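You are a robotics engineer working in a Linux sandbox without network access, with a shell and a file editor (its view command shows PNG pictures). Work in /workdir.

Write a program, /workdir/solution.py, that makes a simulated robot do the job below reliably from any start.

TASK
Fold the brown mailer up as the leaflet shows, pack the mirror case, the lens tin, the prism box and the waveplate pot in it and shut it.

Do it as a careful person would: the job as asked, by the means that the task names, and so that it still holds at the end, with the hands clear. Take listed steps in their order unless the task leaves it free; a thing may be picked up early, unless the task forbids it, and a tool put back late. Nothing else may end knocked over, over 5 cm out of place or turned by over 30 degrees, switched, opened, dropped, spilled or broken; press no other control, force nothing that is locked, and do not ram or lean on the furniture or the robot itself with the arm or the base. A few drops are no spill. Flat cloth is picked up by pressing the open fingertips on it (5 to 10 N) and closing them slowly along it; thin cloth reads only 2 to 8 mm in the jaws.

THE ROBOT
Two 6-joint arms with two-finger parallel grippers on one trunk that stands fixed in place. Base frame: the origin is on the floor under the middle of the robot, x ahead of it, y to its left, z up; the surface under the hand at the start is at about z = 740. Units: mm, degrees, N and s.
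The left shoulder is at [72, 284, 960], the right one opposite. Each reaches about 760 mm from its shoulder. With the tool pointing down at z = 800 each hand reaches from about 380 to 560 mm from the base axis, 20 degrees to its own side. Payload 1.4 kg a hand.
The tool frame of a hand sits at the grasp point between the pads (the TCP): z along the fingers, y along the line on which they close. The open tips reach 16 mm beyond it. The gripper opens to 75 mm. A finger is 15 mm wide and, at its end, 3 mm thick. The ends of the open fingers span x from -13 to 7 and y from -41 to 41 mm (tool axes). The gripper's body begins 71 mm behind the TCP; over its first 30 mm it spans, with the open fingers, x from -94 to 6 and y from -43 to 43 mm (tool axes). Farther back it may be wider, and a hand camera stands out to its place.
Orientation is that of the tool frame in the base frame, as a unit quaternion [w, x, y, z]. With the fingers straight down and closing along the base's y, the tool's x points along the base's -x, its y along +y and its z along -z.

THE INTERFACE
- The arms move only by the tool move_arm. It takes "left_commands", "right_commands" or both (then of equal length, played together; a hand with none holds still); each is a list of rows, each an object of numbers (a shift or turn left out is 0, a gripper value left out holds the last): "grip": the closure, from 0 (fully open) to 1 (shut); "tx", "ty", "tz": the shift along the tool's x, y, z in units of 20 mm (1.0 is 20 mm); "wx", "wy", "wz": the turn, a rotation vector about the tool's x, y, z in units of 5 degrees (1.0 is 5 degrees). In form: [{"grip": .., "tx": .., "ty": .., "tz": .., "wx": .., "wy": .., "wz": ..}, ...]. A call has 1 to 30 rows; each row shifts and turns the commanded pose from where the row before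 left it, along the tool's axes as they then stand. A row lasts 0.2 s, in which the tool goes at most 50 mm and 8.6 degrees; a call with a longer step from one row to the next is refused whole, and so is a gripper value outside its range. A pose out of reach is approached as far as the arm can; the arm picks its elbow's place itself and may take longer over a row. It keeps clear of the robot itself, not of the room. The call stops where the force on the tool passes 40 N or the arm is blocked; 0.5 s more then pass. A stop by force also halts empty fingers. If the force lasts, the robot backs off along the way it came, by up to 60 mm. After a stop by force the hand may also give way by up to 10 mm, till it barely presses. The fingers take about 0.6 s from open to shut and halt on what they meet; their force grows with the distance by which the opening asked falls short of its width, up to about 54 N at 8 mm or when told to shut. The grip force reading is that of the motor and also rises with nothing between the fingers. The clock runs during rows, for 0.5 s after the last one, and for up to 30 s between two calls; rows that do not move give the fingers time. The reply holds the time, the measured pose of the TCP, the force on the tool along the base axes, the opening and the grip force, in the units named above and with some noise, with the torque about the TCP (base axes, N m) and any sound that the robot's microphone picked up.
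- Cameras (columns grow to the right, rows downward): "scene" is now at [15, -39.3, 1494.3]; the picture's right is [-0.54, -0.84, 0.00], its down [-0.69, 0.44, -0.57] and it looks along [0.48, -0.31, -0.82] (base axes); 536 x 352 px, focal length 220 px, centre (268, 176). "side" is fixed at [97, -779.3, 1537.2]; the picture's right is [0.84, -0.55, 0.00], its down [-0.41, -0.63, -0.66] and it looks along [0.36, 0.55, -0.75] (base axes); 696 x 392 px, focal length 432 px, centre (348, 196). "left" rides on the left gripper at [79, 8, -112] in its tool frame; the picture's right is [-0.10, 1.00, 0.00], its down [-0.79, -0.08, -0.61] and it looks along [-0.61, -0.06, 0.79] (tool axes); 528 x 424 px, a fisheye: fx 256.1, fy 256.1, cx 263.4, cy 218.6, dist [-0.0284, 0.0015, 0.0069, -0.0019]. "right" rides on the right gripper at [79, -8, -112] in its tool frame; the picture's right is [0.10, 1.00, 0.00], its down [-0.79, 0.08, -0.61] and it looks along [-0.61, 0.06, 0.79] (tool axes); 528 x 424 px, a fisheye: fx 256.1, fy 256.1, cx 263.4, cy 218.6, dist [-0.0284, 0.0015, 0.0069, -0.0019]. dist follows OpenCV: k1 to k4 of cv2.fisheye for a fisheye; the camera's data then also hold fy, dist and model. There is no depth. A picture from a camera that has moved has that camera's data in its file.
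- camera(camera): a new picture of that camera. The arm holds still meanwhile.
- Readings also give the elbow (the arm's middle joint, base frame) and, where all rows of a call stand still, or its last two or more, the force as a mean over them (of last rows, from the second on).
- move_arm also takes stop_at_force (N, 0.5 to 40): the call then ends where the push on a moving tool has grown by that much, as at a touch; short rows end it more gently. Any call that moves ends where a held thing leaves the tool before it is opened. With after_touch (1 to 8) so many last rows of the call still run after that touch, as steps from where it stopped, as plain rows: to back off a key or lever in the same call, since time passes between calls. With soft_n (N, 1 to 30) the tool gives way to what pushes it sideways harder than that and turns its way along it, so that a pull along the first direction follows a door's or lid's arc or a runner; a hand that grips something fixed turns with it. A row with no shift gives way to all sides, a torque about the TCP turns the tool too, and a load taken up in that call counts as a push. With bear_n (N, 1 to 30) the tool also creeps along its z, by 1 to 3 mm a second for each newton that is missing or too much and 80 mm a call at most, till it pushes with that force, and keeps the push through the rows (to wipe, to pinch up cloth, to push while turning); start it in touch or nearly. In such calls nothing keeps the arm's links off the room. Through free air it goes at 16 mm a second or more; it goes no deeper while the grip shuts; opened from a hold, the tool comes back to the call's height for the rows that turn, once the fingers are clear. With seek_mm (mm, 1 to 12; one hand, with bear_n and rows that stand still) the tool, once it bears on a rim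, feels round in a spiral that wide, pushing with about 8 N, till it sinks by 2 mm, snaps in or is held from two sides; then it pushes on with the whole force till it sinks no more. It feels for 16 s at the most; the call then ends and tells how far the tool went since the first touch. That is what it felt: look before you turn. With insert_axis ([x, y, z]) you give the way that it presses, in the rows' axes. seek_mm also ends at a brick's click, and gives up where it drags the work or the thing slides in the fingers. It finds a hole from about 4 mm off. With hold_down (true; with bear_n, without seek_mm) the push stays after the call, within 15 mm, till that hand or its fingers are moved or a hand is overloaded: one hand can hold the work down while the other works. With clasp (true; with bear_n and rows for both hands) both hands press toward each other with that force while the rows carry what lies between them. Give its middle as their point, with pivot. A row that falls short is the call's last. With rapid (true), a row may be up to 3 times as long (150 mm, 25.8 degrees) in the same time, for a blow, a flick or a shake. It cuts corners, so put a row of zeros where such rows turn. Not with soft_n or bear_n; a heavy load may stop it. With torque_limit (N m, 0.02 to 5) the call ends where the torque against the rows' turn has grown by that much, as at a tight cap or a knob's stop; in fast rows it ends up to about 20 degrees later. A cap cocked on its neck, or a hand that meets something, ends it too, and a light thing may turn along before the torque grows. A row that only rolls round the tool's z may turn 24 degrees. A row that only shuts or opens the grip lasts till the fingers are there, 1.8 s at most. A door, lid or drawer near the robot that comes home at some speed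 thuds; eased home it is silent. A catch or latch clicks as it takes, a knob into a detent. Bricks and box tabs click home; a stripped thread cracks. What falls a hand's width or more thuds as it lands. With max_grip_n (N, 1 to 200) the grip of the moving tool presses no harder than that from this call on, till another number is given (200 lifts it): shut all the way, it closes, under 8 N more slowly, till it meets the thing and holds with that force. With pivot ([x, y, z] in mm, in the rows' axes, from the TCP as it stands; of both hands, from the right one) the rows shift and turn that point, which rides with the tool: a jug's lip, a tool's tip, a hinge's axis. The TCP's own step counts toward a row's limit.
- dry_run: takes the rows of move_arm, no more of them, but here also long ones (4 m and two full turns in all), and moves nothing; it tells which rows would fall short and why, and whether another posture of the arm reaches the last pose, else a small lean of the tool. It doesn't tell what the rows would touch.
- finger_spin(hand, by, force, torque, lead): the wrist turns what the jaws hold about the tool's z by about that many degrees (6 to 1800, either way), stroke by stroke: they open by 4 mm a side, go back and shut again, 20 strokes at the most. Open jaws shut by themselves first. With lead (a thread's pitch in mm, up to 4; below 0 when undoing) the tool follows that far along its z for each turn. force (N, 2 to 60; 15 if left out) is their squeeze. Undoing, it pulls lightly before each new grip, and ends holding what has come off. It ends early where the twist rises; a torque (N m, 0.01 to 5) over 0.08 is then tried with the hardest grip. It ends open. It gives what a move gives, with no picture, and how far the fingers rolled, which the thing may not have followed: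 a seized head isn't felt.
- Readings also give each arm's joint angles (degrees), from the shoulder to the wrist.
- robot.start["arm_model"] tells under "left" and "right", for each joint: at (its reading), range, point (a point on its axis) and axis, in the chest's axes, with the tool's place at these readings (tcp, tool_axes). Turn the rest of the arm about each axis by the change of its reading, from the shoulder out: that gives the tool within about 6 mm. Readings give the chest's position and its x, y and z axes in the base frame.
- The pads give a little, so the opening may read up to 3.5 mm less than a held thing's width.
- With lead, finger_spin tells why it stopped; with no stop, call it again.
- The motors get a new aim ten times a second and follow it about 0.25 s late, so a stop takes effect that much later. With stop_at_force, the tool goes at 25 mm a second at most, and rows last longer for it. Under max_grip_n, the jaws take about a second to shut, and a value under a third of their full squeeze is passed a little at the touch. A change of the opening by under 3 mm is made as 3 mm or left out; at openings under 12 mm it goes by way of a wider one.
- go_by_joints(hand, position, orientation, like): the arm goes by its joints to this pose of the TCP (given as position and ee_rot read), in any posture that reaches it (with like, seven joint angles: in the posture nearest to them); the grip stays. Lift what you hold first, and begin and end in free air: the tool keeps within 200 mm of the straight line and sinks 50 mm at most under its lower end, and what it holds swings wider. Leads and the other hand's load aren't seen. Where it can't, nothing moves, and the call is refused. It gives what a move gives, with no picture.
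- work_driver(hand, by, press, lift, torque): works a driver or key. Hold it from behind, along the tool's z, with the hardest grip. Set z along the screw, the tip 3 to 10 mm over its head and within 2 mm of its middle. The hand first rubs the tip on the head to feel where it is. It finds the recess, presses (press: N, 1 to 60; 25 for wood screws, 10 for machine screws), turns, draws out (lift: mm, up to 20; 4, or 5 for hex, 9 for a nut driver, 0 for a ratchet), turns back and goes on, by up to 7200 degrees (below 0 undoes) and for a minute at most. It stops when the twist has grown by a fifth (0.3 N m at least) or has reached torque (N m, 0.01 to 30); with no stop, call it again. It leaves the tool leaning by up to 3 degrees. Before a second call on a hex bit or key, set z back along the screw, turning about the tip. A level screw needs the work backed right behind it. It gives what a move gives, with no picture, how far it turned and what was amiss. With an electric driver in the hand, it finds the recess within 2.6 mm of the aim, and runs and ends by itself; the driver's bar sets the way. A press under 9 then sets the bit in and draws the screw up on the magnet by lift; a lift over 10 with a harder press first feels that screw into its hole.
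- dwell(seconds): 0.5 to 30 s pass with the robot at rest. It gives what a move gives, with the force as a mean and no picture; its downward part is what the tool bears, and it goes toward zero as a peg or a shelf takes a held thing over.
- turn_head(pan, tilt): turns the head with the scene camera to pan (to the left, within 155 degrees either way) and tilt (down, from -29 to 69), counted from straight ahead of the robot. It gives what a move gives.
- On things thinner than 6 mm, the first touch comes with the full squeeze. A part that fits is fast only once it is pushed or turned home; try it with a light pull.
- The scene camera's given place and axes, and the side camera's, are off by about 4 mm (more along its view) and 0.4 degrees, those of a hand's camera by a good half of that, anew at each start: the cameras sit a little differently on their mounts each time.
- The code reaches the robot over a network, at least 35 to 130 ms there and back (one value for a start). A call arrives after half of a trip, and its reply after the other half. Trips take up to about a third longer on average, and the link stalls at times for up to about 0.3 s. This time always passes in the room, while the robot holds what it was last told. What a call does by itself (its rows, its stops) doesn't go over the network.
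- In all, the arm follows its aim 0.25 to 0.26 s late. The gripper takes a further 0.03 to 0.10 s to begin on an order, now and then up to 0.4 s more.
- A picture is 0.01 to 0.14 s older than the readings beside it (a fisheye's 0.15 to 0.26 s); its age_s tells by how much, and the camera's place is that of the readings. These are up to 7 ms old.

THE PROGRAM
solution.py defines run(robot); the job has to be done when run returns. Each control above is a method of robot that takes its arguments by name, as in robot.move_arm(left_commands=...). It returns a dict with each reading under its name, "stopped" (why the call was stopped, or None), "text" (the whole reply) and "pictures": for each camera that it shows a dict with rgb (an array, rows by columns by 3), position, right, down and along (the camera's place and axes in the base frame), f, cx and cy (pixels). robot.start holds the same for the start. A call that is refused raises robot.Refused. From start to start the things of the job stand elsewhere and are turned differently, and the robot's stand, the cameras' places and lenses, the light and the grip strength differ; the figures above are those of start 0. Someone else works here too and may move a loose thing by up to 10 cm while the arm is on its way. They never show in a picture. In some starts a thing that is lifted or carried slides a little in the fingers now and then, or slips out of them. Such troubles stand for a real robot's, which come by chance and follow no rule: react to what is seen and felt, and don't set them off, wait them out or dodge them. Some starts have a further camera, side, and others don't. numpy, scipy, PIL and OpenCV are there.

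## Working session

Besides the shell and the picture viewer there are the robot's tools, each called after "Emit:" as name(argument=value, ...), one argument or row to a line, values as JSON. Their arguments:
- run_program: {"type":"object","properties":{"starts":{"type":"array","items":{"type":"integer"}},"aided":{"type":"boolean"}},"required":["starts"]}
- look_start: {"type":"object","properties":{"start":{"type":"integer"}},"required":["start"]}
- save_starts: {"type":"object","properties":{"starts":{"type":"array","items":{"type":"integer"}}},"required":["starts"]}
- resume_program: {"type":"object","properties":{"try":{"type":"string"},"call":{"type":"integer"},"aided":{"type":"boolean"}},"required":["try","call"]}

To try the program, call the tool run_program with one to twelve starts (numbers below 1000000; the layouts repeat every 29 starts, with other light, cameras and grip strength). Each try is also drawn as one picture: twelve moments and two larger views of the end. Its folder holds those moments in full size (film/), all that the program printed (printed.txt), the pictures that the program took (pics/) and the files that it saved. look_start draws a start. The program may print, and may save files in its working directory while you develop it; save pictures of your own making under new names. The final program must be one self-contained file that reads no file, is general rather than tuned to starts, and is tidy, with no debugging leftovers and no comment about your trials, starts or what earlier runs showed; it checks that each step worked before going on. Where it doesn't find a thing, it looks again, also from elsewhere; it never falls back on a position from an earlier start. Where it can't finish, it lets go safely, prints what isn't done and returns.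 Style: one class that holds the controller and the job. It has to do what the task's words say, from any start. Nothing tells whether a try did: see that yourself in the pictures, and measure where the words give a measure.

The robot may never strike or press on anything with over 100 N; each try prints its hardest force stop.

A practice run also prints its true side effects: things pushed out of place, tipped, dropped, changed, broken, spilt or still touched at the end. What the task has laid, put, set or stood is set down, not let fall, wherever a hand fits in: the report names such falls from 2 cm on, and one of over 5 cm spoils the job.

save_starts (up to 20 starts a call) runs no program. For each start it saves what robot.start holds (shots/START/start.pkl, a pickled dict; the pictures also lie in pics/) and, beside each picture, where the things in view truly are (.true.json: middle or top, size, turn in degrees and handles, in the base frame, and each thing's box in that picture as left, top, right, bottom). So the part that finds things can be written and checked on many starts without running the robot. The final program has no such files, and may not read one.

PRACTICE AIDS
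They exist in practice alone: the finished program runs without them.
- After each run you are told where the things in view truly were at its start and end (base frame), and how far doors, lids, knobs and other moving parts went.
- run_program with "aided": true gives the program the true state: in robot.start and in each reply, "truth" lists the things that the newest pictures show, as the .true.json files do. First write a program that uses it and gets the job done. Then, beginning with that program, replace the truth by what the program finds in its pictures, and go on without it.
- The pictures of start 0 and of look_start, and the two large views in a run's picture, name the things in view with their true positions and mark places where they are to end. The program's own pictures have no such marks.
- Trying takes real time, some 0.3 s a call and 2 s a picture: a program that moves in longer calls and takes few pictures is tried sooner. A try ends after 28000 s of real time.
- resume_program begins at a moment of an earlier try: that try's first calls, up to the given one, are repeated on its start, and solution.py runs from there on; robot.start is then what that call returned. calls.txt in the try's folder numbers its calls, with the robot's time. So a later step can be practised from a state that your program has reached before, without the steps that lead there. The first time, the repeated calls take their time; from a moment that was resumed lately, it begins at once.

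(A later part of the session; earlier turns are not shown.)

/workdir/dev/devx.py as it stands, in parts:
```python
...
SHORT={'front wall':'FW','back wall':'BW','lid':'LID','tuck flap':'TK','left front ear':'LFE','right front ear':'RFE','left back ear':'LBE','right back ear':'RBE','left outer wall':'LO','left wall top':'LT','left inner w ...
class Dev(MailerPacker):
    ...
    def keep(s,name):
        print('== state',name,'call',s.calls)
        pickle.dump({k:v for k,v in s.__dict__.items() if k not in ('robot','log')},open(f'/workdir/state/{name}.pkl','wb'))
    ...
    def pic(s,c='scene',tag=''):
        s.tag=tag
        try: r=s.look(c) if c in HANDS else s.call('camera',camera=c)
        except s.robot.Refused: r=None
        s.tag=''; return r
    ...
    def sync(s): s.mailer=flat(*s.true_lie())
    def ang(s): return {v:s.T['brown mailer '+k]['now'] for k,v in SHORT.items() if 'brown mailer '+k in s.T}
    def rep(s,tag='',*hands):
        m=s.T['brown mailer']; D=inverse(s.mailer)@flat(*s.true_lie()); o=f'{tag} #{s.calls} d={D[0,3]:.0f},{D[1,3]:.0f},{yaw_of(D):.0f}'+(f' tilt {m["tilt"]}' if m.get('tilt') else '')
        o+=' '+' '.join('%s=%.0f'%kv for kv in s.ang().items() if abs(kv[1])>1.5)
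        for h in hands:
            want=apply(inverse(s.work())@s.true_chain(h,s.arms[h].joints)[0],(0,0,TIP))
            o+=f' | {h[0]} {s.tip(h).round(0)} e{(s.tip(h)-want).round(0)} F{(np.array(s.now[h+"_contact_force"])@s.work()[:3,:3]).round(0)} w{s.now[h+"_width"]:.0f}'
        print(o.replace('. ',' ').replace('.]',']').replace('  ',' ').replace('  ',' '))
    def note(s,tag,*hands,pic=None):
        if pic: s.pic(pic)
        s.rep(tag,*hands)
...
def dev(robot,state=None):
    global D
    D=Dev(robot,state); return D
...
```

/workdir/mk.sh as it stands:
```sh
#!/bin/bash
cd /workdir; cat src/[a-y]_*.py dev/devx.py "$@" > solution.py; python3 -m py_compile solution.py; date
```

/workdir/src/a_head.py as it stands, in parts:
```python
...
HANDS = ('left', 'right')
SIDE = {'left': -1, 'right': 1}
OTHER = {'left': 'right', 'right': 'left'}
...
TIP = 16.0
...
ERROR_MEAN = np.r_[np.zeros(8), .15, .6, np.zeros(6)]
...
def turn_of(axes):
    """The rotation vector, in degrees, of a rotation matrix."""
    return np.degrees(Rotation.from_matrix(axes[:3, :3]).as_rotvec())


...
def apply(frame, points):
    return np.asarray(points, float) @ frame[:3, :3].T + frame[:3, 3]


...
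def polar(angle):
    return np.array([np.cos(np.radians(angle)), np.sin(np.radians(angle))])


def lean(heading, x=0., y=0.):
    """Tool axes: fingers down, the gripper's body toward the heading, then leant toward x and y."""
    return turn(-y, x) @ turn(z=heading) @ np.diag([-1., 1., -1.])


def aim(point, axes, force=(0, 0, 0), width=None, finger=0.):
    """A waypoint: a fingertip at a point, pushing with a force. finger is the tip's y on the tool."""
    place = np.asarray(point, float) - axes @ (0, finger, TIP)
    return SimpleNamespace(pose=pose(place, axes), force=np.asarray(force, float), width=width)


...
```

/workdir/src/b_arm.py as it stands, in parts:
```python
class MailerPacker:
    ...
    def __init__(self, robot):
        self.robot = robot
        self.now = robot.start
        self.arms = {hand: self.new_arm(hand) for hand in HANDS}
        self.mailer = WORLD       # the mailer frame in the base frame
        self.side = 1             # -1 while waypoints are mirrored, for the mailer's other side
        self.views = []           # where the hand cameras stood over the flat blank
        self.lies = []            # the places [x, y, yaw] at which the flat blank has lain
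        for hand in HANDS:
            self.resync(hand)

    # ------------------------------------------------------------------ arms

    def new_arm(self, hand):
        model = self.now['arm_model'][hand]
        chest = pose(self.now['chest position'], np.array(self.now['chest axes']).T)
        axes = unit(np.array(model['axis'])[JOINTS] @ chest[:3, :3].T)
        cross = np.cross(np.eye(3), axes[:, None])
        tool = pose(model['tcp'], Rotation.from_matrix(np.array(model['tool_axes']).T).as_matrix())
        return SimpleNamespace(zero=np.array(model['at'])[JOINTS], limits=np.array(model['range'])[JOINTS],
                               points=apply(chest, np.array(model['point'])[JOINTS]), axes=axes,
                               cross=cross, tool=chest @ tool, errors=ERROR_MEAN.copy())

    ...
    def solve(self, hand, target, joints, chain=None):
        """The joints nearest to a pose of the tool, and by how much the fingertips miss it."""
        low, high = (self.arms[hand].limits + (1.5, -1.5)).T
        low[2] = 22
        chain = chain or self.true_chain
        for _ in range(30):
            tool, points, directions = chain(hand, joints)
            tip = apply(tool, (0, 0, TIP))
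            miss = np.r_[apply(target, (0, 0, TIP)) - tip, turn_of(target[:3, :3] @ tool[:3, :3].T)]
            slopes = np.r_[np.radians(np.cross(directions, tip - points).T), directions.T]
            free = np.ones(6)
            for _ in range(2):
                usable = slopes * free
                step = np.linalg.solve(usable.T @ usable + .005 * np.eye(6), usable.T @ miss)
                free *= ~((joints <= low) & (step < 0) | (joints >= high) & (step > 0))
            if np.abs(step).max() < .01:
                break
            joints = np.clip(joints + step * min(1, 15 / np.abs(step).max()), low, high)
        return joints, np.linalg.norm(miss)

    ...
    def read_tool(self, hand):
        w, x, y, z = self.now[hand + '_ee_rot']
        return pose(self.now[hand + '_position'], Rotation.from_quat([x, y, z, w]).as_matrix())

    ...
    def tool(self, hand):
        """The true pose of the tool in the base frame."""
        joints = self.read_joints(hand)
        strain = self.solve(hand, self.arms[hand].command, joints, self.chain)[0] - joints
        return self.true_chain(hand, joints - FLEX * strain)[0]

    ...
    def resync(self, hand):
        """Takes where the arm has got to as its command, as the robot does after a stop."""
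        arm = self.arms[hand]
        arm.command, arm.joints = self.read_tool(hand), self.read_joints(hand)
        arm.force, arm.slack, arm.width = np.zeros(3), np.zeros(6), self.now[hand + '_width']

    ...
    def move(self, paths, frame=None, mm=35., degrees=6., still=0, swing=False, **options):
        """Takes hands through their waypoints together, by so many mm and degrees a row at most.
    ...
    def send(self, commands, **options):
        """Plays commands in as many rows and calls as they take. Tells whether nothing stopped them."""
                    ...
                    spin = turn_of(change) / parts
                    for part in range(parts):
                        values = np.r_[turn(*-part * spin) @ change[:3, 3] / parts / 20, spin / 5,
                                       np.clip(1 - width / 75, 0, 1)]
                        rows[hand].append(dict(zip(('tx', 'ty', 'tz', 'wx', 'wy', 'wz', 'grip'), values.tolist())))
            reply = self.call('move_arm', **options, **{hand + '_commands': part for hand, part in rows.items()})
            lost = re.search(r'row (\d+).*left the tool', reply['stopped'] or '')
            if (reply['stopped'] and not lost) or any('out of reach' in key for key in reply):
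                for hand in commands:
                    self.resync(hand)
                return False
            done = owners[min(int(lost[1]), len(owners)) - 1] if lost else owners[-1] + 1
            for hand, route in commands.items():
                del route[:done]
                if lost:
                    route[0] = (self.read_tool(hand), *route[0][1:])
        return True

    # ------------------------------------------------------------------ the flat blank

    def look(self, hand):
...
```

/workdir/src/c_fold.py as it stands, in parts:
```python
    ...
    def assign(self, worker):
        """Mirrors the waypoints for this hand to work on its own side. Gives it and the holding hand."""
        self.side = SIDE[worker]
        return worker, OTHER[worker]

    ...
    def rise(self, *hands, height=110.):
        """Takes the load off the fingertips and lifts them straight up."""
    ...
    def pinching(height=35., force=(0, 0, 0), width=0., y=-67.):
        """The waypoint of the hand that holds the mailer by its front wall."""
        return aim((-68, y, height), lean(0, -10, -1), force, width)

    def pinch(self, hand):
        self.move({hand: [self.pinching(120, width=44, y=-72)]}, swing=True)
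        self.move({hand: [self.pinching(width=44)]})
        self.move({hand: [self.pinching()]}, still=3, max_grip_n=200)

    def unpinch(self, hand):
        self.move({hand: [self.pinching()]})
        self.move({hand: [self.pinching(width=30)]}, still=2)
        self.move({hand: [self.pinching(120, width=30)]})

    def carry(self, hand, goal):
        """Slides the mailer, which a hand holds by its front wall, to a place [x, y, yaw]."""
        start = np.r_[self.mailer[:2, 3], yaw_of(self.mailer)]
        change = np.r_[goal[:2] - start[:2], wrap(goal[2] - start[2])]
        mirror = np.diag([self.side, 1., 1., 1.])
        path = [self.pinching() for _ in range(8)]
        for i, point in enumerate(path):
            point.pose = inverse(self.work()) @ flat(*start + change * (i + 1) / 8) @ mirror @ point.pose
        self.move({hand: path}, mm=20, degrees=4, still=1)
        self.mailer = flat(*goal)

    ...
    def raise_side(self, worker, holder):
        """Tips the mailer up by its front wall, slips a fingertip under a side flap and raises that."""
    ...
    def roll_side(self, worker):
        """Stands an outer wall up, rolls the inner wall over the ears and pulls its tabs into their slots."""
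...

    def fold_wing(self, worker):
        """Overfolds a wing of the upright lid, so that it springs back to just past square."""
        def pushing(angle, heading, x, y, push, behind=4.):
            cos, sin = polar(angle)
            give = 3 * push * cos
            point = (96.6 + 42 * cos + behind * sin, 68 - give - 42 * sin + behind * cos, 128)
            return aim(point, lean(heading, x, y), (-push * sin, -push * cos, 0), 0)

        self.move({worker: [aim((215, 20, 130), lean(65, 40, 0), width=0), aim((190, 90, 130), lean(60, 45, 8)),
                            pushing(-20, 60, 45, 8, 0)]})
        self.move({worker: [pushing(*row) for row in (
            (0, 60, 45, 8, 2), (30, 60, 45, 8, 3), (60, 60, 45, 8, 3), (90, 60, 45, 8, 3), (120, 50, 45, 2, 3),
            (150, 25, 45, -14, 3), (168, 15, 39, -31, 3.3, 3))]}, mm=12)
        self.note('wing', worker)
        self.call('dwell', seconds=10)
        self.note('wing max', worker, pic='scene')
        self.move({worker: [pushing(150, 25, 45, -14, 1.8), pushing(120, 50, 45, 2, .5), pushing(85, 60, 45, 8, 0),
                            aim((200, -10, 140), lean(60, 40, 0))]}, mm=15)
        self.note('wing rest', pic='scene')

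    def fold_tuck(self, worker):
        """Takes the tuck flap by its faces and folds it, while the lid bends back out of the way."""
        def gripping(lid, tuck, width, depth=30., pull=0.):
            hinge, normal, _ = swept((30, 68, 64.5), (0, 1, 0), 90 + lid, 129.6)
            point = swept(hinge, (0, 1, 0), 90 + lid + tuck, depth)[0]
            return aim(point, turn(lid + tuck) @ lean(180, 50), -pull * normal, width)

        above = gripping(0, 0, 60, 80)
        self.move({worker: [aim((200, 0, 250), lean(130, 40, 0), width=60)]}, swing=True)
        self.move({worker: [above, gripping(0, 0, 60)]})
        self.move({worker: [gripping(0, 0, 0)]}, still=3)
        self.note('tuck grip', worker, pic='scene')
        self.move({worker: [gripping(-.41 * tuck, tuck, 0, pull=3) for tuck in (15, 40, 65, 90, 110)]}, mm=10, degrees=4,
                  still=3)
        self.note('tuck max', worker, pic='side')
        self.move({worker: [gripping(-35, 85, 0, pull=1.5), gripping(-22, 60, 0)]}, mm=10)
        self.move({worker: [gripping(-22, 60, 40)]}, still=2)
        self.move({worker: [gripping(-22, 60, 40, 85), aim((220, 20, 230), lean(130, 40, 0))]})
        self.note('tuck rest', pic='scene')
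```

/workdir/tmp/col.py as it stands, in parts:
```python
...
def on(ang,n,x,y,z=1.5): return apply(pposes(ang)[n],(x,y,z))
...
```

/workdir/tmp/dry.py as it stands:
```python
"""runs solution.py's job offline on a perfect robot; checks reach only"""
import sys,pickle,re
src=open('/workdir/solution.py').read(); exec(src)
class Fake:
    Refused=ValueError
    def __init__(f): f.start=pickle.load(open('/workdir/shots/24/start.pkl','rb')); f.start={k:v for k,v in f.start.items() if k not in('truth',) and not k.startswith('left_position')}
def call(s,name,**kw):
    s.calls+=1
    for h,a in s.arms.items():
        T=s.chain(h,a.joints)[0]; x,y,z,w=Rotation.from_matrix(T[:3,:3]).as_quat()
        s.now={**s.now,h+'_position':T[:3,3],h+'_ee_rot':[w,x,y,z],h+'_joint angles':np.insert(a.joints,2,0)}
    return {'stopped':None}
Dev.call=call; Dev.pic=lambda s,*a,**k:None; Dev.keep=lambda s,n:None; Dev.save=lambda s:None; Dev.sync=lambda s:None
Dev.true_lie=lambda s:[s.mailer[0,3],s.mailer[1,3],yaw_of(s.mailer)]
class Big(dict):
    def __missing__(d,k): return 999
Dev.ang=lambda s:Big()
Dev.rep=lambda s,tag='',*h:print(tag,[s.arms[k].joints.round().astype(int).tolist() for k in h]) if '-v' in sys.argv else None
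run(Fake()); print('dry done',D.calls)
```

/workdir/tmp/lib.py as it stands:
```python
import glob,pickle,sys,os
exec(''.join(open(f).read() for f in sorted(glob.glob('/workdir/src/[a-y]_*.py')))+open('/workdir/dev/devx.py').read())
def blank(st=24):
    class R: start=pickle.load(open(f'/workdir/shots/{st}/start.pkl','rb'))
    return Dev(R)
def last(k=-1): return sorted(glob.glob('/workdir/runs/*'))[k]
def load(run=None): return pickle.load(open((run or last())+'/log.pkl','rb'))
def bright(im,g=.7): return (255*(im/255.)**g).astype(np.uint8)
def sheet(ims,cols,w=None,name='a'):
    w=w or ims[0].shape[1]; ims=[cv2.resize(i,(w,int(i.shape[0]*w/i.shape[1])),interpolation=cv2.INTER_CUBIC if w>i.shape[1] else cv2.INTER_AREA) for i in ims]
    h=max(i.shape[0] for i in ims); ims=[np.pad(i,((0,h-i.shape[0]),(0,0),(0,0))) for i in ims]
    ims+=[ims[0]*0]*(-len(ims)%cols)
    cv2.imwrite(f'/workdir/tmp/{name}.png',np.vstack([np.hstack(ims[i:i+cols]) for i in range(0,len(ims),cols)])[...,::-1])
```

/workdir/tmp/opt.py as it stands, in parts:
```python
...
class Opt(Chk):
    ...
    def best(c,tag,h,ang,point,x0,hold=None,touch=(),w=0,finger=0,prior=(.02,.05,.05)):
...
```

```bash
cd /workdir; ls runs/047_start24/film runs/047_start24/pics; python3 - <<'E'
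exec(open('tmp/lib.py').read())
import glob
fs=sorted(glob.glob('runs/047_start24/film/*.png'))[:6]+sorted(glob.glob('runs/047_start24/pics/*.png'))
ims=[cv2.imread(f)[...,::-1] for f in fs]; print([i.shape for i in ims])
sheet([bright(i[:i.shape[0]*3//4,i.shape[1]//6:i.shape[1]*3//4]) for i in ims],3,420)
E
```

```text
runs/047_start24/film:
00_341s.png
01_341s.png
02_360s.png
03_360s.png
04_364s.png
05_364s.png
06_382s.png
07_382s.png
08_386s.png
09_386s.png
10_386s.png
11_386s.png

runs/047_start24/pics:
187_scene.json
187_scene.png
191_scene.json
191_scene.png
193_scene.json
193_scene.png
194_side.json
194_side.png
[(400, 640, 3), (400, 640, 3), (400, 640, 3), (400, 640, 3), (400, 640, 3), (400, 640, 3), (352, 536, 3), (352, 536, 3), (352, 536, 3), (392, 696, 3)]
```

View /workdir/tmp/a.png

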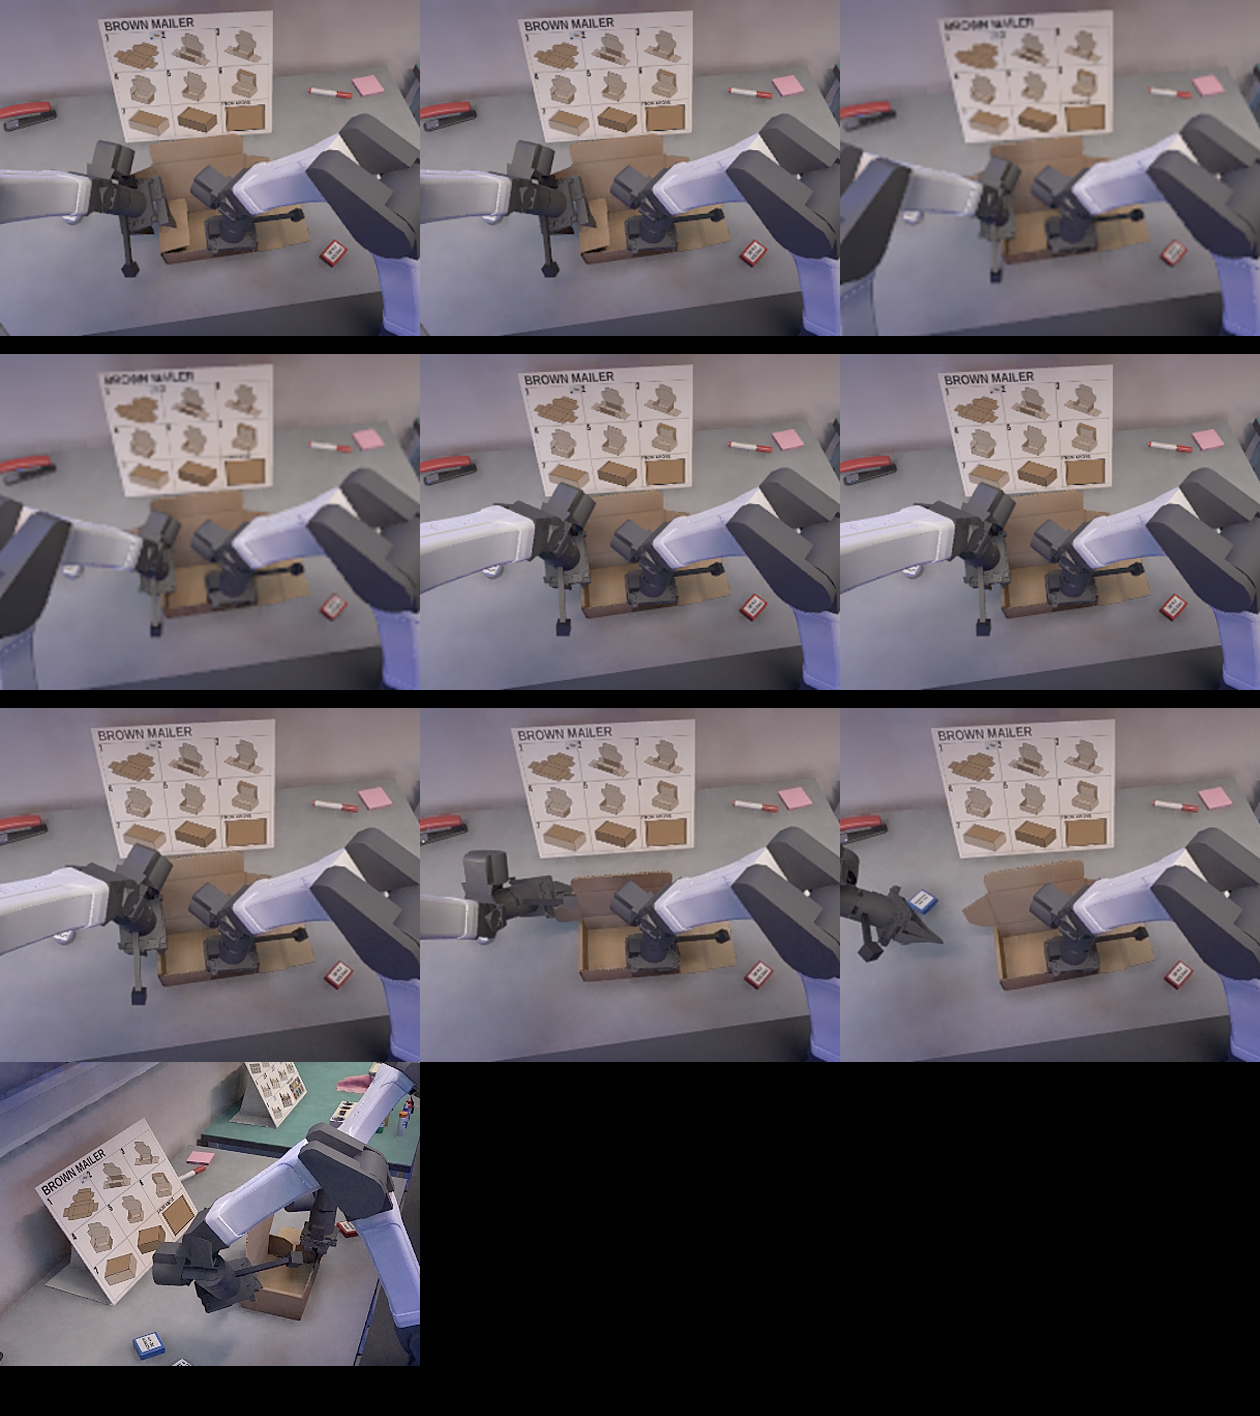

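```bash
cd /workdir; cat > tmp/t.py <<'E'
exec(open('/workdir/tmp/opt.py').read())
c=Opt(390,0,-90)
A=dict(FW=88,BW=88,LFE=90,RFE=90,LBE=90,RBE=90,LO=90,LT=85,LI=95,RO=90,RT=85,RI=95,LW=100)
for hd in (0,10,20):
  for X in (-45,-30):
    c('hold',A,left=aim((X,-12,3),lean(hd,-12,-3),width=0))
hold=aim((-45,-12,3),lean(0,-12,-3),width=0)
x=(70,45,18)
for w in (0,30,60,90,120,150,170):
    a=dict(A,RW=w,LID=7*np.cos(np.radians(w)),LW=100)
    p=on(a,'RW',96.6+38,129+42,-3)
    x=c.best(f'w{w} {p.round(0)}','right',a,p,x,hold,touch=())
E
time python3 tmp/t.py
```

```text
hold | l q[ 40 41 101 28 83 -49] tip-B:-1 body-LW:11
hold | l q[ 42 43 98 29 83 -48] tip-B:-1
hold | l q[ 39 42 99 29 83 -40] tip-B:-1 body-LW:4
hold | l q[ 41 43 96 30 83 -38] tip-B:-1
hold | l q[ 39 43 98 30 83 -31] tip-B:-1 body-LID:11 body-LW:0
hold | l q[ 40 44 94 31 83 -29] tip-B:-1 body-LID:11 body-LW:11
w0 [135. 69. 106.] [ 90 45 -10] J117 | r q[ 5 36 97 30 47 12] tip-RW:-0 fing-RW:-1
w30 [132. 51. 105.] [78 54 15] J56 | r q[ 3 60 64 73 36 6] tip-RW:-1
w60 [119. 37. 105.] [79 55 16] J0 | r q[ 4 58 70 70 35 7] tip-RW:-1
w90 [101. 32. 107.] [79 55 16] J0 | r q[ 7 56 73 65 34 11] tip-RW:2 | hands 72
w120 [ 81. 38. 109.] [50 56 4] J28 | r q[ 7 45 95 36 34 50] tip-RW:1 | hands 52
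w150 [ 66. 52. 109.] [51 62 1] J251 | r q[ 8 46 97 23 29 55] tip-RW:-1 fing-LID:-1 fing-RW:-1 | hands 42
w170 [ 60. 64. 107.] [58 63 -5] J315 | r q[ 9 45 101 8 30 55] tip-LID:-1 tip-RW:-1 fing-LID:-1 fing-RW:-1 | hands 45
real	0m5.617s
user	0m5.566s
sys	0m0.208s
```

```bash
cd /workdir; cat > tmp/t.py <<'E'
exec(open('/workdir/tmp/opt.py').read())
c=Opt(390,0,-90)
A=dict(FW=88,BW=88,LFE=90,RFE=90,LBE=90,RBE=90,LO=90,LT=85,LI=95,RO=90,RT=85,RI=95,LW=100)
hold=aim((-45,-15,3),lean(0,-14,-4),width=0); c('hold',A,left=hold)
for w,x in ((0,(65,50,18)),(30,(65,50,15)),(60,(60,50,12)),(90,(55,48,5)),(120,(40,48,-3)),(150,(22,46,-18)),(168,(13,40,-33))):
    a=dict(A,RW=w,LID=7*np.cos(np.radians(w)))
    p=on(a,'RW',96.6+38,129+42,-3)
    c(f'w{w} {p.round(0)}',a,right=aim(p,lean(*x),width=0))
E
time python3 tmp/t.py
```

```text
hold | l q[ 40 39 105 24 82 -49] tip-B:-1 body-LW:7
w0 [135. 69. 106.] | r q[ 3 69 47 85 40 17] tip-RW:-1 fing-RW:-1
w30 [132. 51. 105.] | r q[ 3 59 66 72 40 20] tip-RW:-1 fing-RW:3
w60 [119. 37. 105.] | r q[ 4 52 79 61 40 29] tip-RW:-1
w90 [101. 32. 107.] | r q[ 7 43 93 44 42 42] tip-RW:-1 | hands 74
w120 [ 81. 38. 109.] | r q[ 9 36 105 25 43 65] tip-RW:1 | hands 56
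w150 [ 66. 52. 109.] | r q[ 12 29 121 -4 51 92] tip-RW:1 | hands 47
w168 [ 60. 63. 107.] | r q[ 16 26 133 -26 64 105] tip-RW:0 | hands 49
real	0m1.741s
user	0m1.741s
sys	0m0.187s
```

```bash
cd /workdir; python3 - <<'E'
p='src/c_fold.py'; s=open(p).read()
a=s.index("    def fold_wing(self"); b=s.index("    def fold_tuck(self")
new='''    def hold_floor(self, holder):
        self.move({holder: [aim((-42, -30, 130), lean(0, -14, -4), width=0)]}, swing=True)
        self.hold(holder, (-42, -24), lean(0, -14, -4), 19)

    def fold_wing(self, worker):
        """Overfolds a wing of the upright lid, so that it springs back to just past square."""
        def pushing(angle, heading, x, y, push, behind=4.):
            cos, sin = polar(angle)
            point = (96.6 + 38 * cos + behind * sin, 68 - 2.5 * push * cos - 38 * sin + behind * cos, 104)
            return aim(point, lean(heading, x, y), (-push * sin, -push * cos, 0), 0)

        self.move({worker: [aim((215, 20, 120), lean(65, 45, 0), width=0)]}, swing=True)
        self.move({worker: [aim((180, 88, 108), lean(65, 50, 8)), pushing(-20, 65, 50, 10, 0)]})
        for row in ((0, 65, 50, 12, 2.5), (30, 65, 50, 14, 3.8), (60, 60, 50, 12, 3.8), (90, 55, 48, 5, 3.8), (120, 40, 48, -3, 3.8),
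            (150, 22, 46, -18, 3.8), (168, 13, 40, -33, 4, 3)):
            self.move({worker: [pushing(*row)]}, mm=8)
            self.note('wing %d'%row[0], worker, pic='scene')
        self.call('dwell', seconds=10)
        self.note('wing max', worker, pic='scene')
        self.move({worker: [pushing(150, 22, 46, -18, 2.5), pushing(120, 40, 48, -3, .8), pushing(85, 55, 48, 5, 0),
                            aim((200, -10, 130), lean(60, 40, 0))]}, mm=15)
        self.note('wing rest', pic='scene')

'''
s=s[:a]+new+s[b:]
s=s.replace('''    def carry(self, hand, goal):''','''    def withdraw(self, hand):
        """Takes a hand that is above the mailer over to its own side."""
        self.move({hand: [aim((SIDE[hand] * self.side * 230, -60, 150), lean(90))]}, swing=True)

    def carry(self, hand, goal):''')
open(p,'w').write(s)
E
cat > dev/e29.py <<'E'
def job(robot):
    s=dev(robot,'a24d'); s.sync(); h,o=s.assign('left'); s.withdraw(h); s.unpinch(o); s.withdraw(o)
    s.pic(); s.sync(); h,o=s.assign('right'); s.pinch(o); s.move({o:[s.pinching(force=(0,0,-15))]}); s.rep('swap',o)
    s.raise_side(h,o); s.rep('raised'); s.sync(); s.keep('b24b')
    s.roll_side(h); s.withdraw(h); s.unpinch(o); s.pic(); s.rep('rolled'); s.keep('b24c')
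    if s.ang()['RT']<75: return
    s.sync(); s.hold_floor(o); s.fold_wing(h); s.rise(o,height=130); s.withdraw(o); s.keep('b24d')
    if s.ang()['RW']<70: return
    s.sync(); h,o=s.assign('left'); s.hold_floor(o); s.fold_wing(h); s.keep('b24e')
    if s.ang()['LW']<70: return
    s.sync(); s.fold_tuck(h); s.pic('side'); s.keep('b24f')
E
./mk.sh dev/e29.py; python3 tmp/dry.py
```

```text
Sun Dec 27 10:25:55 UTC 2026
dry done 209
```

Emit:
resume_program(
  try="046_start24",
  call=143,
  aided=true,
)

```text
start 24: the program ran to its end; ended at 437 s after 38 calls; force stops 0; side effects: wj mailer is still touched; picture: runs/048_start24/film.png
truly, at the start (base frame, mm): brown mailer middle [378.0, -29.0, 741.0], turned -79.0 degrees; mirror case middle [577.0, 299.0, 749.0], turned -42.0 degrees; brown mailer inside top [382.0, -28.0, 743.0], turned -79.0 degrees; lens tin middle [486.0, 336.0, 749.0], turned 67.0 degrees; prism box middle [292.0, -280.0, 749.0], turned 128.0 degrees; waveplate pot middle [483.0, -475.0, 749.0], turned -160.0 degrees; brown mailer left outer wall middle [351.0, 108.0, 741.0], turned to 0.0 degrees (shut 90.0, open 0.0); brown mailer left wall top middle [345.0, 143.0, 741.0], turned to 0.0 degrees (shut 90.0, open 0.0); brown mailer right front ear middle [308.0, -180.0, 741.0], turned to -0.0 degrees (shut 90.0, open 0.0); brown mailer left front ear middle [257.0, 85.0, 741.0], turned to -0.0 degrees (shut 90.0, open 0.0); brown mailer left inner wall middle [338.0, 176.0, 741.0], turned to 0.0 degrees (shut 90.0, open 0.0); brown mailer front wall middle [282.0, -48.0, 741.0], turned to 0.0 degrees (shut 90.0, open 0.0); brown mailer right outer wall middle [404.0, -167.0, 741.0], turned to 0.0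 degrees (shut 90.0, open 0.0); brown mailer right wall top middle [411.0, -201.0, 741.0], turned to 0.0 degrees (shut 90.0, open 0.0); brown mailer left back ear middle [447.0, 122.0, 741.0], turned to 0.0 degrees (shut 90.0, open 0.0); brown mailer right inner wall middle [417.0, -235.0, 741.0], turned to 0.0 degrees (shut 90.0, open 0.0)
truly, at the end (base frame, mm): brown mailer middle [423.0, -12.0, 741.0], turned -86.0 degrees; mirror case middle [577.0, 299.0, 749.0], turned -42.0 degrees; brown mailer inside top [427.0, -12.0, 743.0], turned -86.0 degrees; lens tin middle [486.0, 336.0, 749.0], turned 67.0 degrees; prism box middle [292.0, -280.0, 749.0], turned 128.0 degrees; brown mailer right lid wing middle [499.0, -127.0, 871.0], turned to -0.4 degrees (shut 90.0, open 0.0); brown mailer left front ear middle [379.0, 90.0, 772.0], turned to 89.6 degrees (shut 90.0, open 0.0); brown mailer left inner wall middle [416.0, 89.0, 774.0], turned to 97.2 degrees (shut 90.0, open 0.0); brown mailer front wall middle [357.0, -17.0, 773.0], turned to 89.2 degrees (shut 90.0, open 0.0); brown mailer left outer wall middle [416.0, 96.0, 773.0], turned to 89.6 degrees (shut 90.0, open 0.0); brown mailer left wall top middle [416.0, 93.0, 805.0], turned to 82.1 degrees (shut 90.0, open 0.0); brown mailer right back ear middle [468.0, -114.0, 772.0], turned to 89.6 degrees (shut 90.0, open 0.0); brown mailer left back ear middle [453.0, 95.0, 772.0], turned to 89.6 degrees (shut 90.0, open 0.0); brown mailer right wall top middle [431.0, -117.0, 805.0], turned to 83.2 degrees (shut 90.0, open 0.0); brown mailer right outer wall middle [431.0, -120.0, 773.0], turned to 89.6 degrees (shut 90.0, open 0.0); brown mailer right inner wall middle [431.0, -113.0, 774.0], turned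 to 96.1 degrees (shut 90.0, open 0.0)
truly, parts that move: brown mailer left outer wall turns from 90 (shut) to 0 (open) degrees: 0 at the start, 0 to 89.6 on the way, 89.6 at the end; brown mailer left wall top turns from 90 (shut) to 0 (open) degrees: 0 at the start, 0 to 82.1 on the way, 82.1 at the end; brown mailer right front ear turns from 90 (shut) to 0 (open) degrees: -0 at the start, -0 to 90.5 on the way, 89.6 at the end; brown mailer left front ear turns from 90 (shut) to 0 (open) degrees: -0 at the start, -0 to 89.6 on the way, 89.6 at the end; brown mailer left inner wall turns from 90 (shut) to 0 (open) degrees: 0 at the start, 0 to 97.3 on the way, 97.2 at the end; brown mailer front wall turns from 90 (shut) to 0 (open) degrees: 0 at the start, 0 to 89.2 on the way, 89.2 at the end; brown mailer right outer wall turns from 90 (shut) to 0 (open) degrees: 0 at the start, 0 to 90.4 on the way, 89.6 at the end; brown mailer right wall top turns from 90 (shut) to 0 (open) degrees: 0 at the start, -0.1 to 98.2 on the way, 83.2 at the end
swap #153 d=-0,-2,0 FW=89 BW=88 LFE=90 RFE=90 LBE=90 RBE=89 LO=90 LT=82 LI=97 | l [-67 -67 36] e[ 1 -0 1] F[-1 0 17] w2
under #156 d=3,-0,0 tilt 1 FW=89 BW=88 LFE=90 RFE=90 LBE=90 RBE=89 LO=90 LT=82 LI=97 | r [234 -15 4] e[ 1 -0 -2] F[ 1 1 -1] w0 | l [-68 -66 62] e[ 0 -3 -0] F[ 0 -0 -2] w2
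down #157 d=7,3,0 tilt 1 FW=89 BW=88 LFE=90 RFE=90 LBE=90 RBE=89 LO=90 LT=82 LI=97 RO=11 RT=6 RI=6 | r [229 -10 21] e[ 1 -0 -2] F[ 1 -1 -1] w0 | l [-60 -65 37] e[8 2 2] F[ 0 -1 16] w2
O up #158 d=6,3,0 tilt 1 FW=89 BW=88 LFE=90 RFE=90 LBE=90 RBE=89 LO=90 LT=82 LI=97 RO=90 RT=6 RI=5 | r [112 -10 106] e[-4 0 -1] F[ 0 -0 -0] w0
raised #159 d=6,2,0 tilt 1 FW=89 BW=88 LFE=90 RFE=90 LBE=90 RBE=89 LO=90 LT=82 LI=97 RO=42
== state b24b call 159
T #162 d=-1,1,0 FW=89 BW=88 LFE=90 RFE=90 LBE=90 RBE=90 LO=90 LT=82 LI=97 RO=89 RT=98 RI=11 | r [102 -5 51] e[ 0 -3 -5] F[1 0 4] w56
I #163 d=-1,1,0 FW=89 BW=88 LFE=90 RFE=90 LBE=90 RBE=90 LO=90 LT=82 LI=97 RO=89 RT=98 RI=51 | r [89 -2 17] e[-4 1 4] F[ 1 -0 3] w40
   >> 164 stopped in row 3 (right hand): the held thing left the tool; the commanded pose is now the measured one
pinch #167 d=-1,1,0 FW=89 BW=88 LFE=90 RFE=90 LBE=90 RBE=90 LO=90 LT=82 LI=97 RO=90 RT=70 RI=110 | r [104 -2 17] e[-1 1 1] F[ 1 -0 -0] w9
   >> 168 heard: click, click
drag #168 d=0,0,0 FW=89 BW=88 LFE=90 RFE=90 LBE=90 RBE=90 LO=90 LT=82 LI=97 RO=90 RT=83 RI=97 | r [103 -1 8] e[-1 2 -0] F[-0 1 12] w9
rolled #175 d=10,30,3 FW=89 BW=90 LFE=90 RFE=90 LBE=90 RBE=90 LO=90 LT=82 LI=97 RO=90 RT=83 RI=96
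== state b24c call 175
ABORT the right hand cannot reach [ 509. -152.  854.] [783, 813, 694, 325] s.sync(); s.hold_floor(o); s.fold_wing(h); s.rise(o,height=130); s.withdraw(o); s.keep('b24d')
```

```bash
cd /workdir; cat >> tmp/lib.py <<'E'
def trace(L,a=0,b=9999):
    for e in L:
        if a<=e['call']<=b and 'brown mailer' in e['T']:
            m=e['T']['brown mailer']; print(e['call'],e['name'],m['centre'],m['yaw'],m['tilt'],[np.round(e['now'][h+'_position']).tolist() for h in HANDS],' '.join('%s=%.0f'%(v,e['T']['brown mailer '+k]['now']) for k,v in SHORT.items() if 'brown mailer '+k in e['T'] and v in ('FW','BW','LID','TK','LW','RW')))
E
python3 - <<'E'
exec(open('tmp/lib.py').read())
trace(load(),167,180)
E
```

```text
167 move_arm [394.0, -2.0, 741.0] -89.0 0 [[322.0, 63.0, 791.0], [386.0, -99.0, 776.0]] FW=89 BW=88 LID=1 TK=-0 LW=1 RW=-0
168 move_arm [393.0, -3.0, 741.0] -89.0 0 [[322.0, 63.0, 791.0], [382.0, -101.0, 762.0]] FW=89 BW=88 LID=1 TK=-0 LW=1 RW=-0
169 move_arm [393.0, -3.0, 741.0] -89.0 0 [[322.0, 63.0, 791.0], [384.0, -101.0, 768.0]] FW=89 BW=88 LID=1 TK=-0 LW=1 RW=-0
170 move_arm [393.0, -3.0, 742.0] -89.0 0 [[322.0, 63.0, 791.0], [353.0, -101.0, 865.0]] FW=89 BW=88 LID=1 TK=-0 LW=1 RW=-0
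171 move_arm [393.0, -3.0, 742.0] -89.0 0 [[322.0, 63.0, 791.0], [337.0, -226.0, 904.0]] FW=89 BW=89 LID=1 TK=-0 LW=1 RW=-0
172 move_arm [412.0, -13.0, 771.0] -89.0 3 [[339.0, 54.0, 816.0], [337.0, -226.0, 904.0]] FW=89 BW=89 LID=1 TK=-0 LW=1 RW=-0
173 move_arm [423.0, -12.0, 741.0] -86.0 0 [[343.0, 50.0, 821.0], [337.0, -226.0, 904.0]] FW=89 BW=90 LID=1 TK=-0 LW=1 RW=-0
174 move_arm [423.0, -12.0, 741.0] -86.0 0 [[338.0, 54.0, 910.0], [337.0, -226.0, 904.0]] FW=89 BW=90 LID=1 TK=-0 LW=1 RW=-0
175 camera [423.0, -12.0, 741.0] -86.0 0 [[338.0, 54.0, 910.0], [337.0, -226.0, 904.0]] FW=89 BW=90 LID=1 TK=-0 LW=1 RW=-0
176 move_arm [423.0, -12.0, 741.0] -86.0 0 [[399.0, 18.0, 931.0], [337.0, -226.0, 904.0]] FW=89 BW=90 LID=1 TK=-0 LW=1 RW=-0
177 move_arm [423.0, -12.0, 741.0] -86.0 0 [[416.0, 8.0, 820.0], [337.0, -226.0, 904.0]] FW=89 BW=90 LID=1 TK=-0 LW=1 RW=-0
178 move_arm [423.0, -12.0, 741.0] -86.0 0 [[385.0, 33.0, 761.0], [337.0, -226.0, 904.0]] FW=89 BW=90 LID=1 TK=-0 LW=1 RW=-0
179 move_arm [423.0, -12.0, 741.0] -86.0 0 [[385.0, 33.0, 761.0], [459.0, -230.0, 872.0]] FW=89 BW=90 LID=1 TK=-0 LW=1 RW=-0
180 move_arm [423.0, -12.0, 741.0] -86.0 0 [[385.0, 33.0, 761.0], [543.0, -140.0, 858.0]] FW=89 BW=90 LID=1 TK=-0 LW=1 RW=-0
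```

```bash
cd /workdir; python3 - <<'E'
p='src/b_arm.py'; s=open(p).read()
s=s.replace('''                for hand in commands:
                    self.resync(hand)
                return False
''','''                for hand in HANDS:
                    self.resync(hand)
                return False
''')
s=s.replace('''                if lost:
                    route[0] = (self.read_tool(hand), *route[0][1:])
''','''                if lost:
                    route[0] = (self.read_tool(hand), *route[0][1:])
            if lost and len(commands) == 1:
                idle = OTHER[hand]
                self.send({idle: [(self.read_tool(idle), self.arms[idle].command, self.arms[idle].width)]})
''')
s=s.replace("arm.force, arm.slack, arm.width = np.zeros(3), np.zeros(6), self.now[hand + '_width']","arm.force, arm.slack = np.zeros(3), np.zeros(6)")
s=s.replace("cross=cross, tool=chest @ tool, errors=ERROR_MEAN.copy())","cross=cross, tool=chest @ tool, errors=ERROR_MEAN.copy(), width=75.)")
s=s.replace('''            miss = np.r_[apply(target, (0, 0, TIP)) - tip, turn_of(target[:3, :3] @ tool[:3, :3].T)]
            slopes = np.r_[np.radians(np.cross(directions, tip - points).T), directions.T]''','''            miss = np.r_[apply(target, (0, 0, TIP)) - tip, turn_of(target[:3, :3] @ tool[:3, :3].T) / 2]
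            slopes = np.r_[np.radians(np.cross(directions, tip - points).T), directions.T / 2]''')
s=s.replace("low[2] = 22","low[2] = 28").replace("+ .005 * np.eye(6)","+ .002 * np.eye(6)")
open(p,'w').write(s)
E
cat > dev/e29.py <<'E'
def job(robot):
    s=dev(robot,'b24b'); h,o=s.assign('right')
    s.roll_side(h); s.withdraw(h); s.sync(); s.move({o:[s.pinching()]}); s.carry(o,np.array([375,0,-90.])); s.unpinch(o); s.pic(); s.rep('rolled'); s.keep('b24c')
    if s.ang()['RT']<75: return
    s.sync(); s.hold_floor(o); s.fold_wing(h); s.rise(o,height=130); s.withdraw(o); s.keep('b24d')
    if s.ang()['RW']<70: return
    s.sync(); h,o=s.assign('left'); s.hold_floor(o); s.fold_wing(h); s.keep('b24e')
    if s.ang()['LW']<70: return
    s.sync(); s.fold_tuck(h); s.pic('side'); s.keep('b24f')
E
./mk.sh dev/e29.py; python3 tmp/dry.py
```

```text
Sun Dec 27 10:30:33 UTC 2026
dry done 212
```

Emit:
resume_program(
  try="048_start24",
  call=159,
  aided=true,
)

```text
start 24: the program ran to its end; ended at 524 s after 73 calls; force stops 1, the hardest at 40 N; side effects: wj mailer is still touched; wj mailer flap is still touched; picture: runs/049_start24/film.png
truly, at the start (base frame, mm): brown mailer middle [378.0, -29.0, 741.0], turned -79.0 degrees; mirror case middle [577.0, 299.0, 749.0], turned -42.0 degrees; brown mailer inside top [382.0, -28.0, 743.0], turned -79.0 degrees; lens tin middle [486.0, 336.0, 749.0], turned 67.0 degrees; prism box middle [292.0, -280.0, 749.0], turned 128.0 degrees; waveplate pot middle [483.0, -475.0, 749.0], turned -160.0 degrees; brown mailer left outer wall middle [351.0, 108.0, 741.0], turned to 0.0 degrees (shut 90.0, open 0.0); brown mailer left wall top middle [345.0, 143.0, 741.0], turned to 0.0 degrees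 (shut 90.0, open 0.0); brown mailer right front ear middle [308.0, -180.0, 741.0], turned to -0.0 degrees (shut 90.0, open 0.0); brown mailer left front ear middle [257.0, 85.0, 741.0], turned to -0.0 degrees (shut 90.0, open 0.0); brown mailer left inner wall middle [338.0, 176.0, 741.0], turned to 0.0 degrees (shut 90.0, open 0.0); brown mailer front wall middle [282.0, -48.0, 741.0], turned to 0.0 degrees (shut 90.0, open 0.0); brown mailer right outer wall middle [404.0, -167.0, 741.0], turned to 0.0 degrees (shut 90.0, open 0.0); brown mailer right wall top middle [411.0, -201.0, 741.0], turned to 0.0 degrees (shut 90.0, open 0.0); brown mailer left back ear middle [447.0, 122.0, 741.0], turned to 0.0 degrees (shut 90.0, open 0.0); brown mailer right inner wall middle [417.0, -235.0, 741.0], turned to 0.0 degrees (shut 90.0, open 0.0)
truly, at the end (base frame, mm): brown mailer middle [381.0, 0.0, 742.0], turned -89.0 degrees; mirror case middle [577.0, 299.0, 749.0], turned -42.0 degrees; brown mailer inside top [385.0, 0.0, 743.0], turned -89.0 degrees; lens tin middle [486.0, 336.0, 749.0], turned 67.0 degrees; prism box middle [292.0, -280.0, 749.0], turned 128.0 degrees; waveplate pot middle [483.0, -475.0, 749.0], turned -160.0 degrees; brown mailer tuck flap middle [511.0, 2.0, 917.0], turned to 101.7 degrees (shut 90.0, open 0.0); brown mailer right front ear middle [346.0, -106.0, 773.0], turned to 89.6 degrees (shut 90.0, open 0.0); brown mailer right inner wall middle [383.0, -102.0, 775.0], turned to 98.8 degrees (shut 90.0, open 0.0); brown mailer right outer wall middle [383.0, -109.0, 774.0], turned to 89.6 degrees (shut 90.0, open 0.0); brown mailer front wall middle [314.0, -1.0, 774.0], turned to 89.5 degrees (shut 90.0, open 0.0); brown mailer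 right wall top middle [383.0, -105.0, 806.0], turned to 80.4 degrees (shut 90.0, open 0.0); brown mailer left lid wing middle [476.0, 93.0, 870.0], turned to 103.2 degrees (shut 90.0, open 0.0); brown mailer lid middle [495.0, 2.0, 854.0], turned to -33.9 degrees (shut 90.0, open 0.0); brown mailer right back ear middle [422.0, -104.0, 775.0], turned to 89.6 degrees (shut 90.0, open 0.0); brown mailer back wall middle [450.0, 1.0, 773.0], turned to 84.7 degrees (shut 90.0, open 0.0)
truly, parts that move: brown mailer left outer wall turns from 90 (shut) to 0 (open) degrees: 0 at the start, 0 to 89.6 on the way, 89.6 at the end; brown mailer left wall top turns from 90 (shut) to 0 (open) degrees: 0 at the start, 0 to 82.6 on the way, 82.6 at the end; brown mailer right front ear turns from 90 (shut) to 0 (open) degrees: -0 at the start, -0 to 90.5 on the way, 89.6 at the end; brown mailer left front ear turns from 90 (shut) to 0 (open) degrees: -0 at the start, -0 to 89.6 on the way, 89.6 at the end; brown mailer left inner wall turns from 90 (shut) to 0 (open) degrees: 0 at the start, 0 to 97.3 on the way, 96.7 at the end; brown mailer front wall turns from 90 (shut) to 0 (open) degrees: 0 at the start, 0 to 89.5 on the way, 89.5 at the end; brown mailer right outer wall turns from 90 (shut) to 0 (open) degrees: 0 at the start, 0 to 90.4 on the way, 89.6 at the end; brown mailer right wall top turns from 90 (shut) to 0 (open) degrees: 0 at the start, -0.1 to 98.2 on the way, 80.4 at the end
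95 d=0,0,0 FW=89 BW=91 LID=-3 LFE=90 RFE=90 LBE=90 RBE=90 LO=90 LT=82 LI=97 RO=90 RT=80 RI=100 RW=167 | r [ 66 60 106] e[-0 6 2] F[ 1 0 -1] w0
wing 168 #197 d=0,0,0 FW=89 BW=91 LID=-7 LFE=90 RFE=90 LBE=90 RBE=90 LO=90 LT=82 LI=97 RO=90 RT=80 RI=100 RW=172 | r [ 61 72 107] e[1 5 3] F[-0 1 -2] w0
wing max #199 d=0,0,0 FW=89 BW=91 LID=-7 LFE=90 RFE=90 LBE=90 RBE=90 LO=90 LT=82 LI=97 RO=90 RT=80 RI=100 RW=172 | r [ 61 72 108] e[1 5 4] F[ 0 -1 -1] w0
wing rest #201 d=0,0,0 FW=89 BW=87 LID=-7 LFE=90 RFE=90 LBE=90 RBE=90 LO=90 LT=82 LI=97 RO=90 RT=80 RI=100 RW=103
== state b24d call 203
   >> 209 heard: click, click
wing 0 #210 d=-2,0,0 FW=89 BW=91 LFE=90 RFE=90 LBE=90 RBE=90 LO=90 LT=83 LI=97 RO=90 RT=80 RI=99 LW=14 RW=103 | l [134 61 101] e[-1 -5 -3] F[ 0 5 -1] w0
wing 30 #212 d=-2,0,0 FW=89 BW=91 LFE=90 RFE=90 LBE=90 RBE=90 LO=90 LT=83 LI=97 RO=90 RT=80 RI=99 LW=44 RW=103 | l [132 39 100] e[ 0 -5 -4] F[2 3 0] w0
wing 60 #214 d=-2,0,0 FW=89 BW=91 LFE=90 RFE=90 LBE=90 RBE=90 LO=90 LT=83 LI=97 RO=90 RT=80 RI=99 LW=73 RW=103 | l [116 24 101] e[-3 -8 -3] F[ 2 3 -2] w0
wing 90 #216 d=-2,0,0 FW=89 BW=91 LFE=90 RFE=90 LBE=90 RBE=90 LO=90 LT=83 LI=97 RO=90 RT=80 RI=99 LW=102 RW=103 | l [ 95 27 104] e[-5 -3 -0] F[ 3 2 -1] w0
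wing 120 #218 d=-2,0,0 FW=89 BW=91 LID=-2 LFE=90 RFE=90 LBE=90 RBE=90 LO=90 LT=83 LI=97 RO=90 RT=80 RI=99 LW=131 RW=103 | l [ 78 38 106] e[-3 0 2] F[ 3 -0 0] w0
wing 150 #220 d=-2,0,0 FW=89 BW=91 LID=-4 LFE=90 RFE=90 LBE=90 RBE=90 LO=90 LT=83 LI=97 RO=90 RT=80 RI=99 LW=168 RW=103 | l [ 67 59 105] e[1 5 1] F[ 1 -0 -0] w0
wing 168 #222 d=-2,0,0 FW=89 BW=85 LID=-8 LFE=90 RFE=90 LBE=90 RBE=90 LO=90 LT=83 LI=97 RO=90 RT=80 RI=99 LW=172 RW=103 | l [ 61 70 105] e[1 3 1] F[ 1 -0 -2] w0
wing max #224 d=-2,0,0 FW=90 BW=85 LID=-8 LFE=90 RFE=90 LBE=90 RBE=90 LO=90 LT=83 LI=97 RO=90 RT=80 RI=99 LW=172 RW=103 | l [ 62 70 105] e[1 3 1] F[-0 -1 -1] w0
wing rest #226 d=-2,0,0 FW=90 BW=89 LID=-8 LFE=90 RFE=90 LBE=90 RBE=90 LO=90 LT=83 LI=97 RO=90 RT=80 RI=99 LW=103 RW=103
== state b24e call 226
tuck grip #230 d=0,0,0 FW=90 BW=89 LFE=90 RFE=90 LBE=90 RBE=90 LO=90 LT=83 LI=97 RO=90 RT=80 RI=99 LW=103 RW=103 | l [ 29 67 220] e[-1 -1 -4] F[1 2 2] w2
   >> 231 the right forearm leant on something, up to 22 N
   >> 231 stopped in row 20 (right hand): the force on the tool passed its limit at 40 N (the readings are from after the stop); the commanded pose is now the measured one
ABORT stopped [786, 818, 717, 329, 746] s.sync(); s.fold_tuck(h); s.pic('side'); s.keep('b24f')
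```

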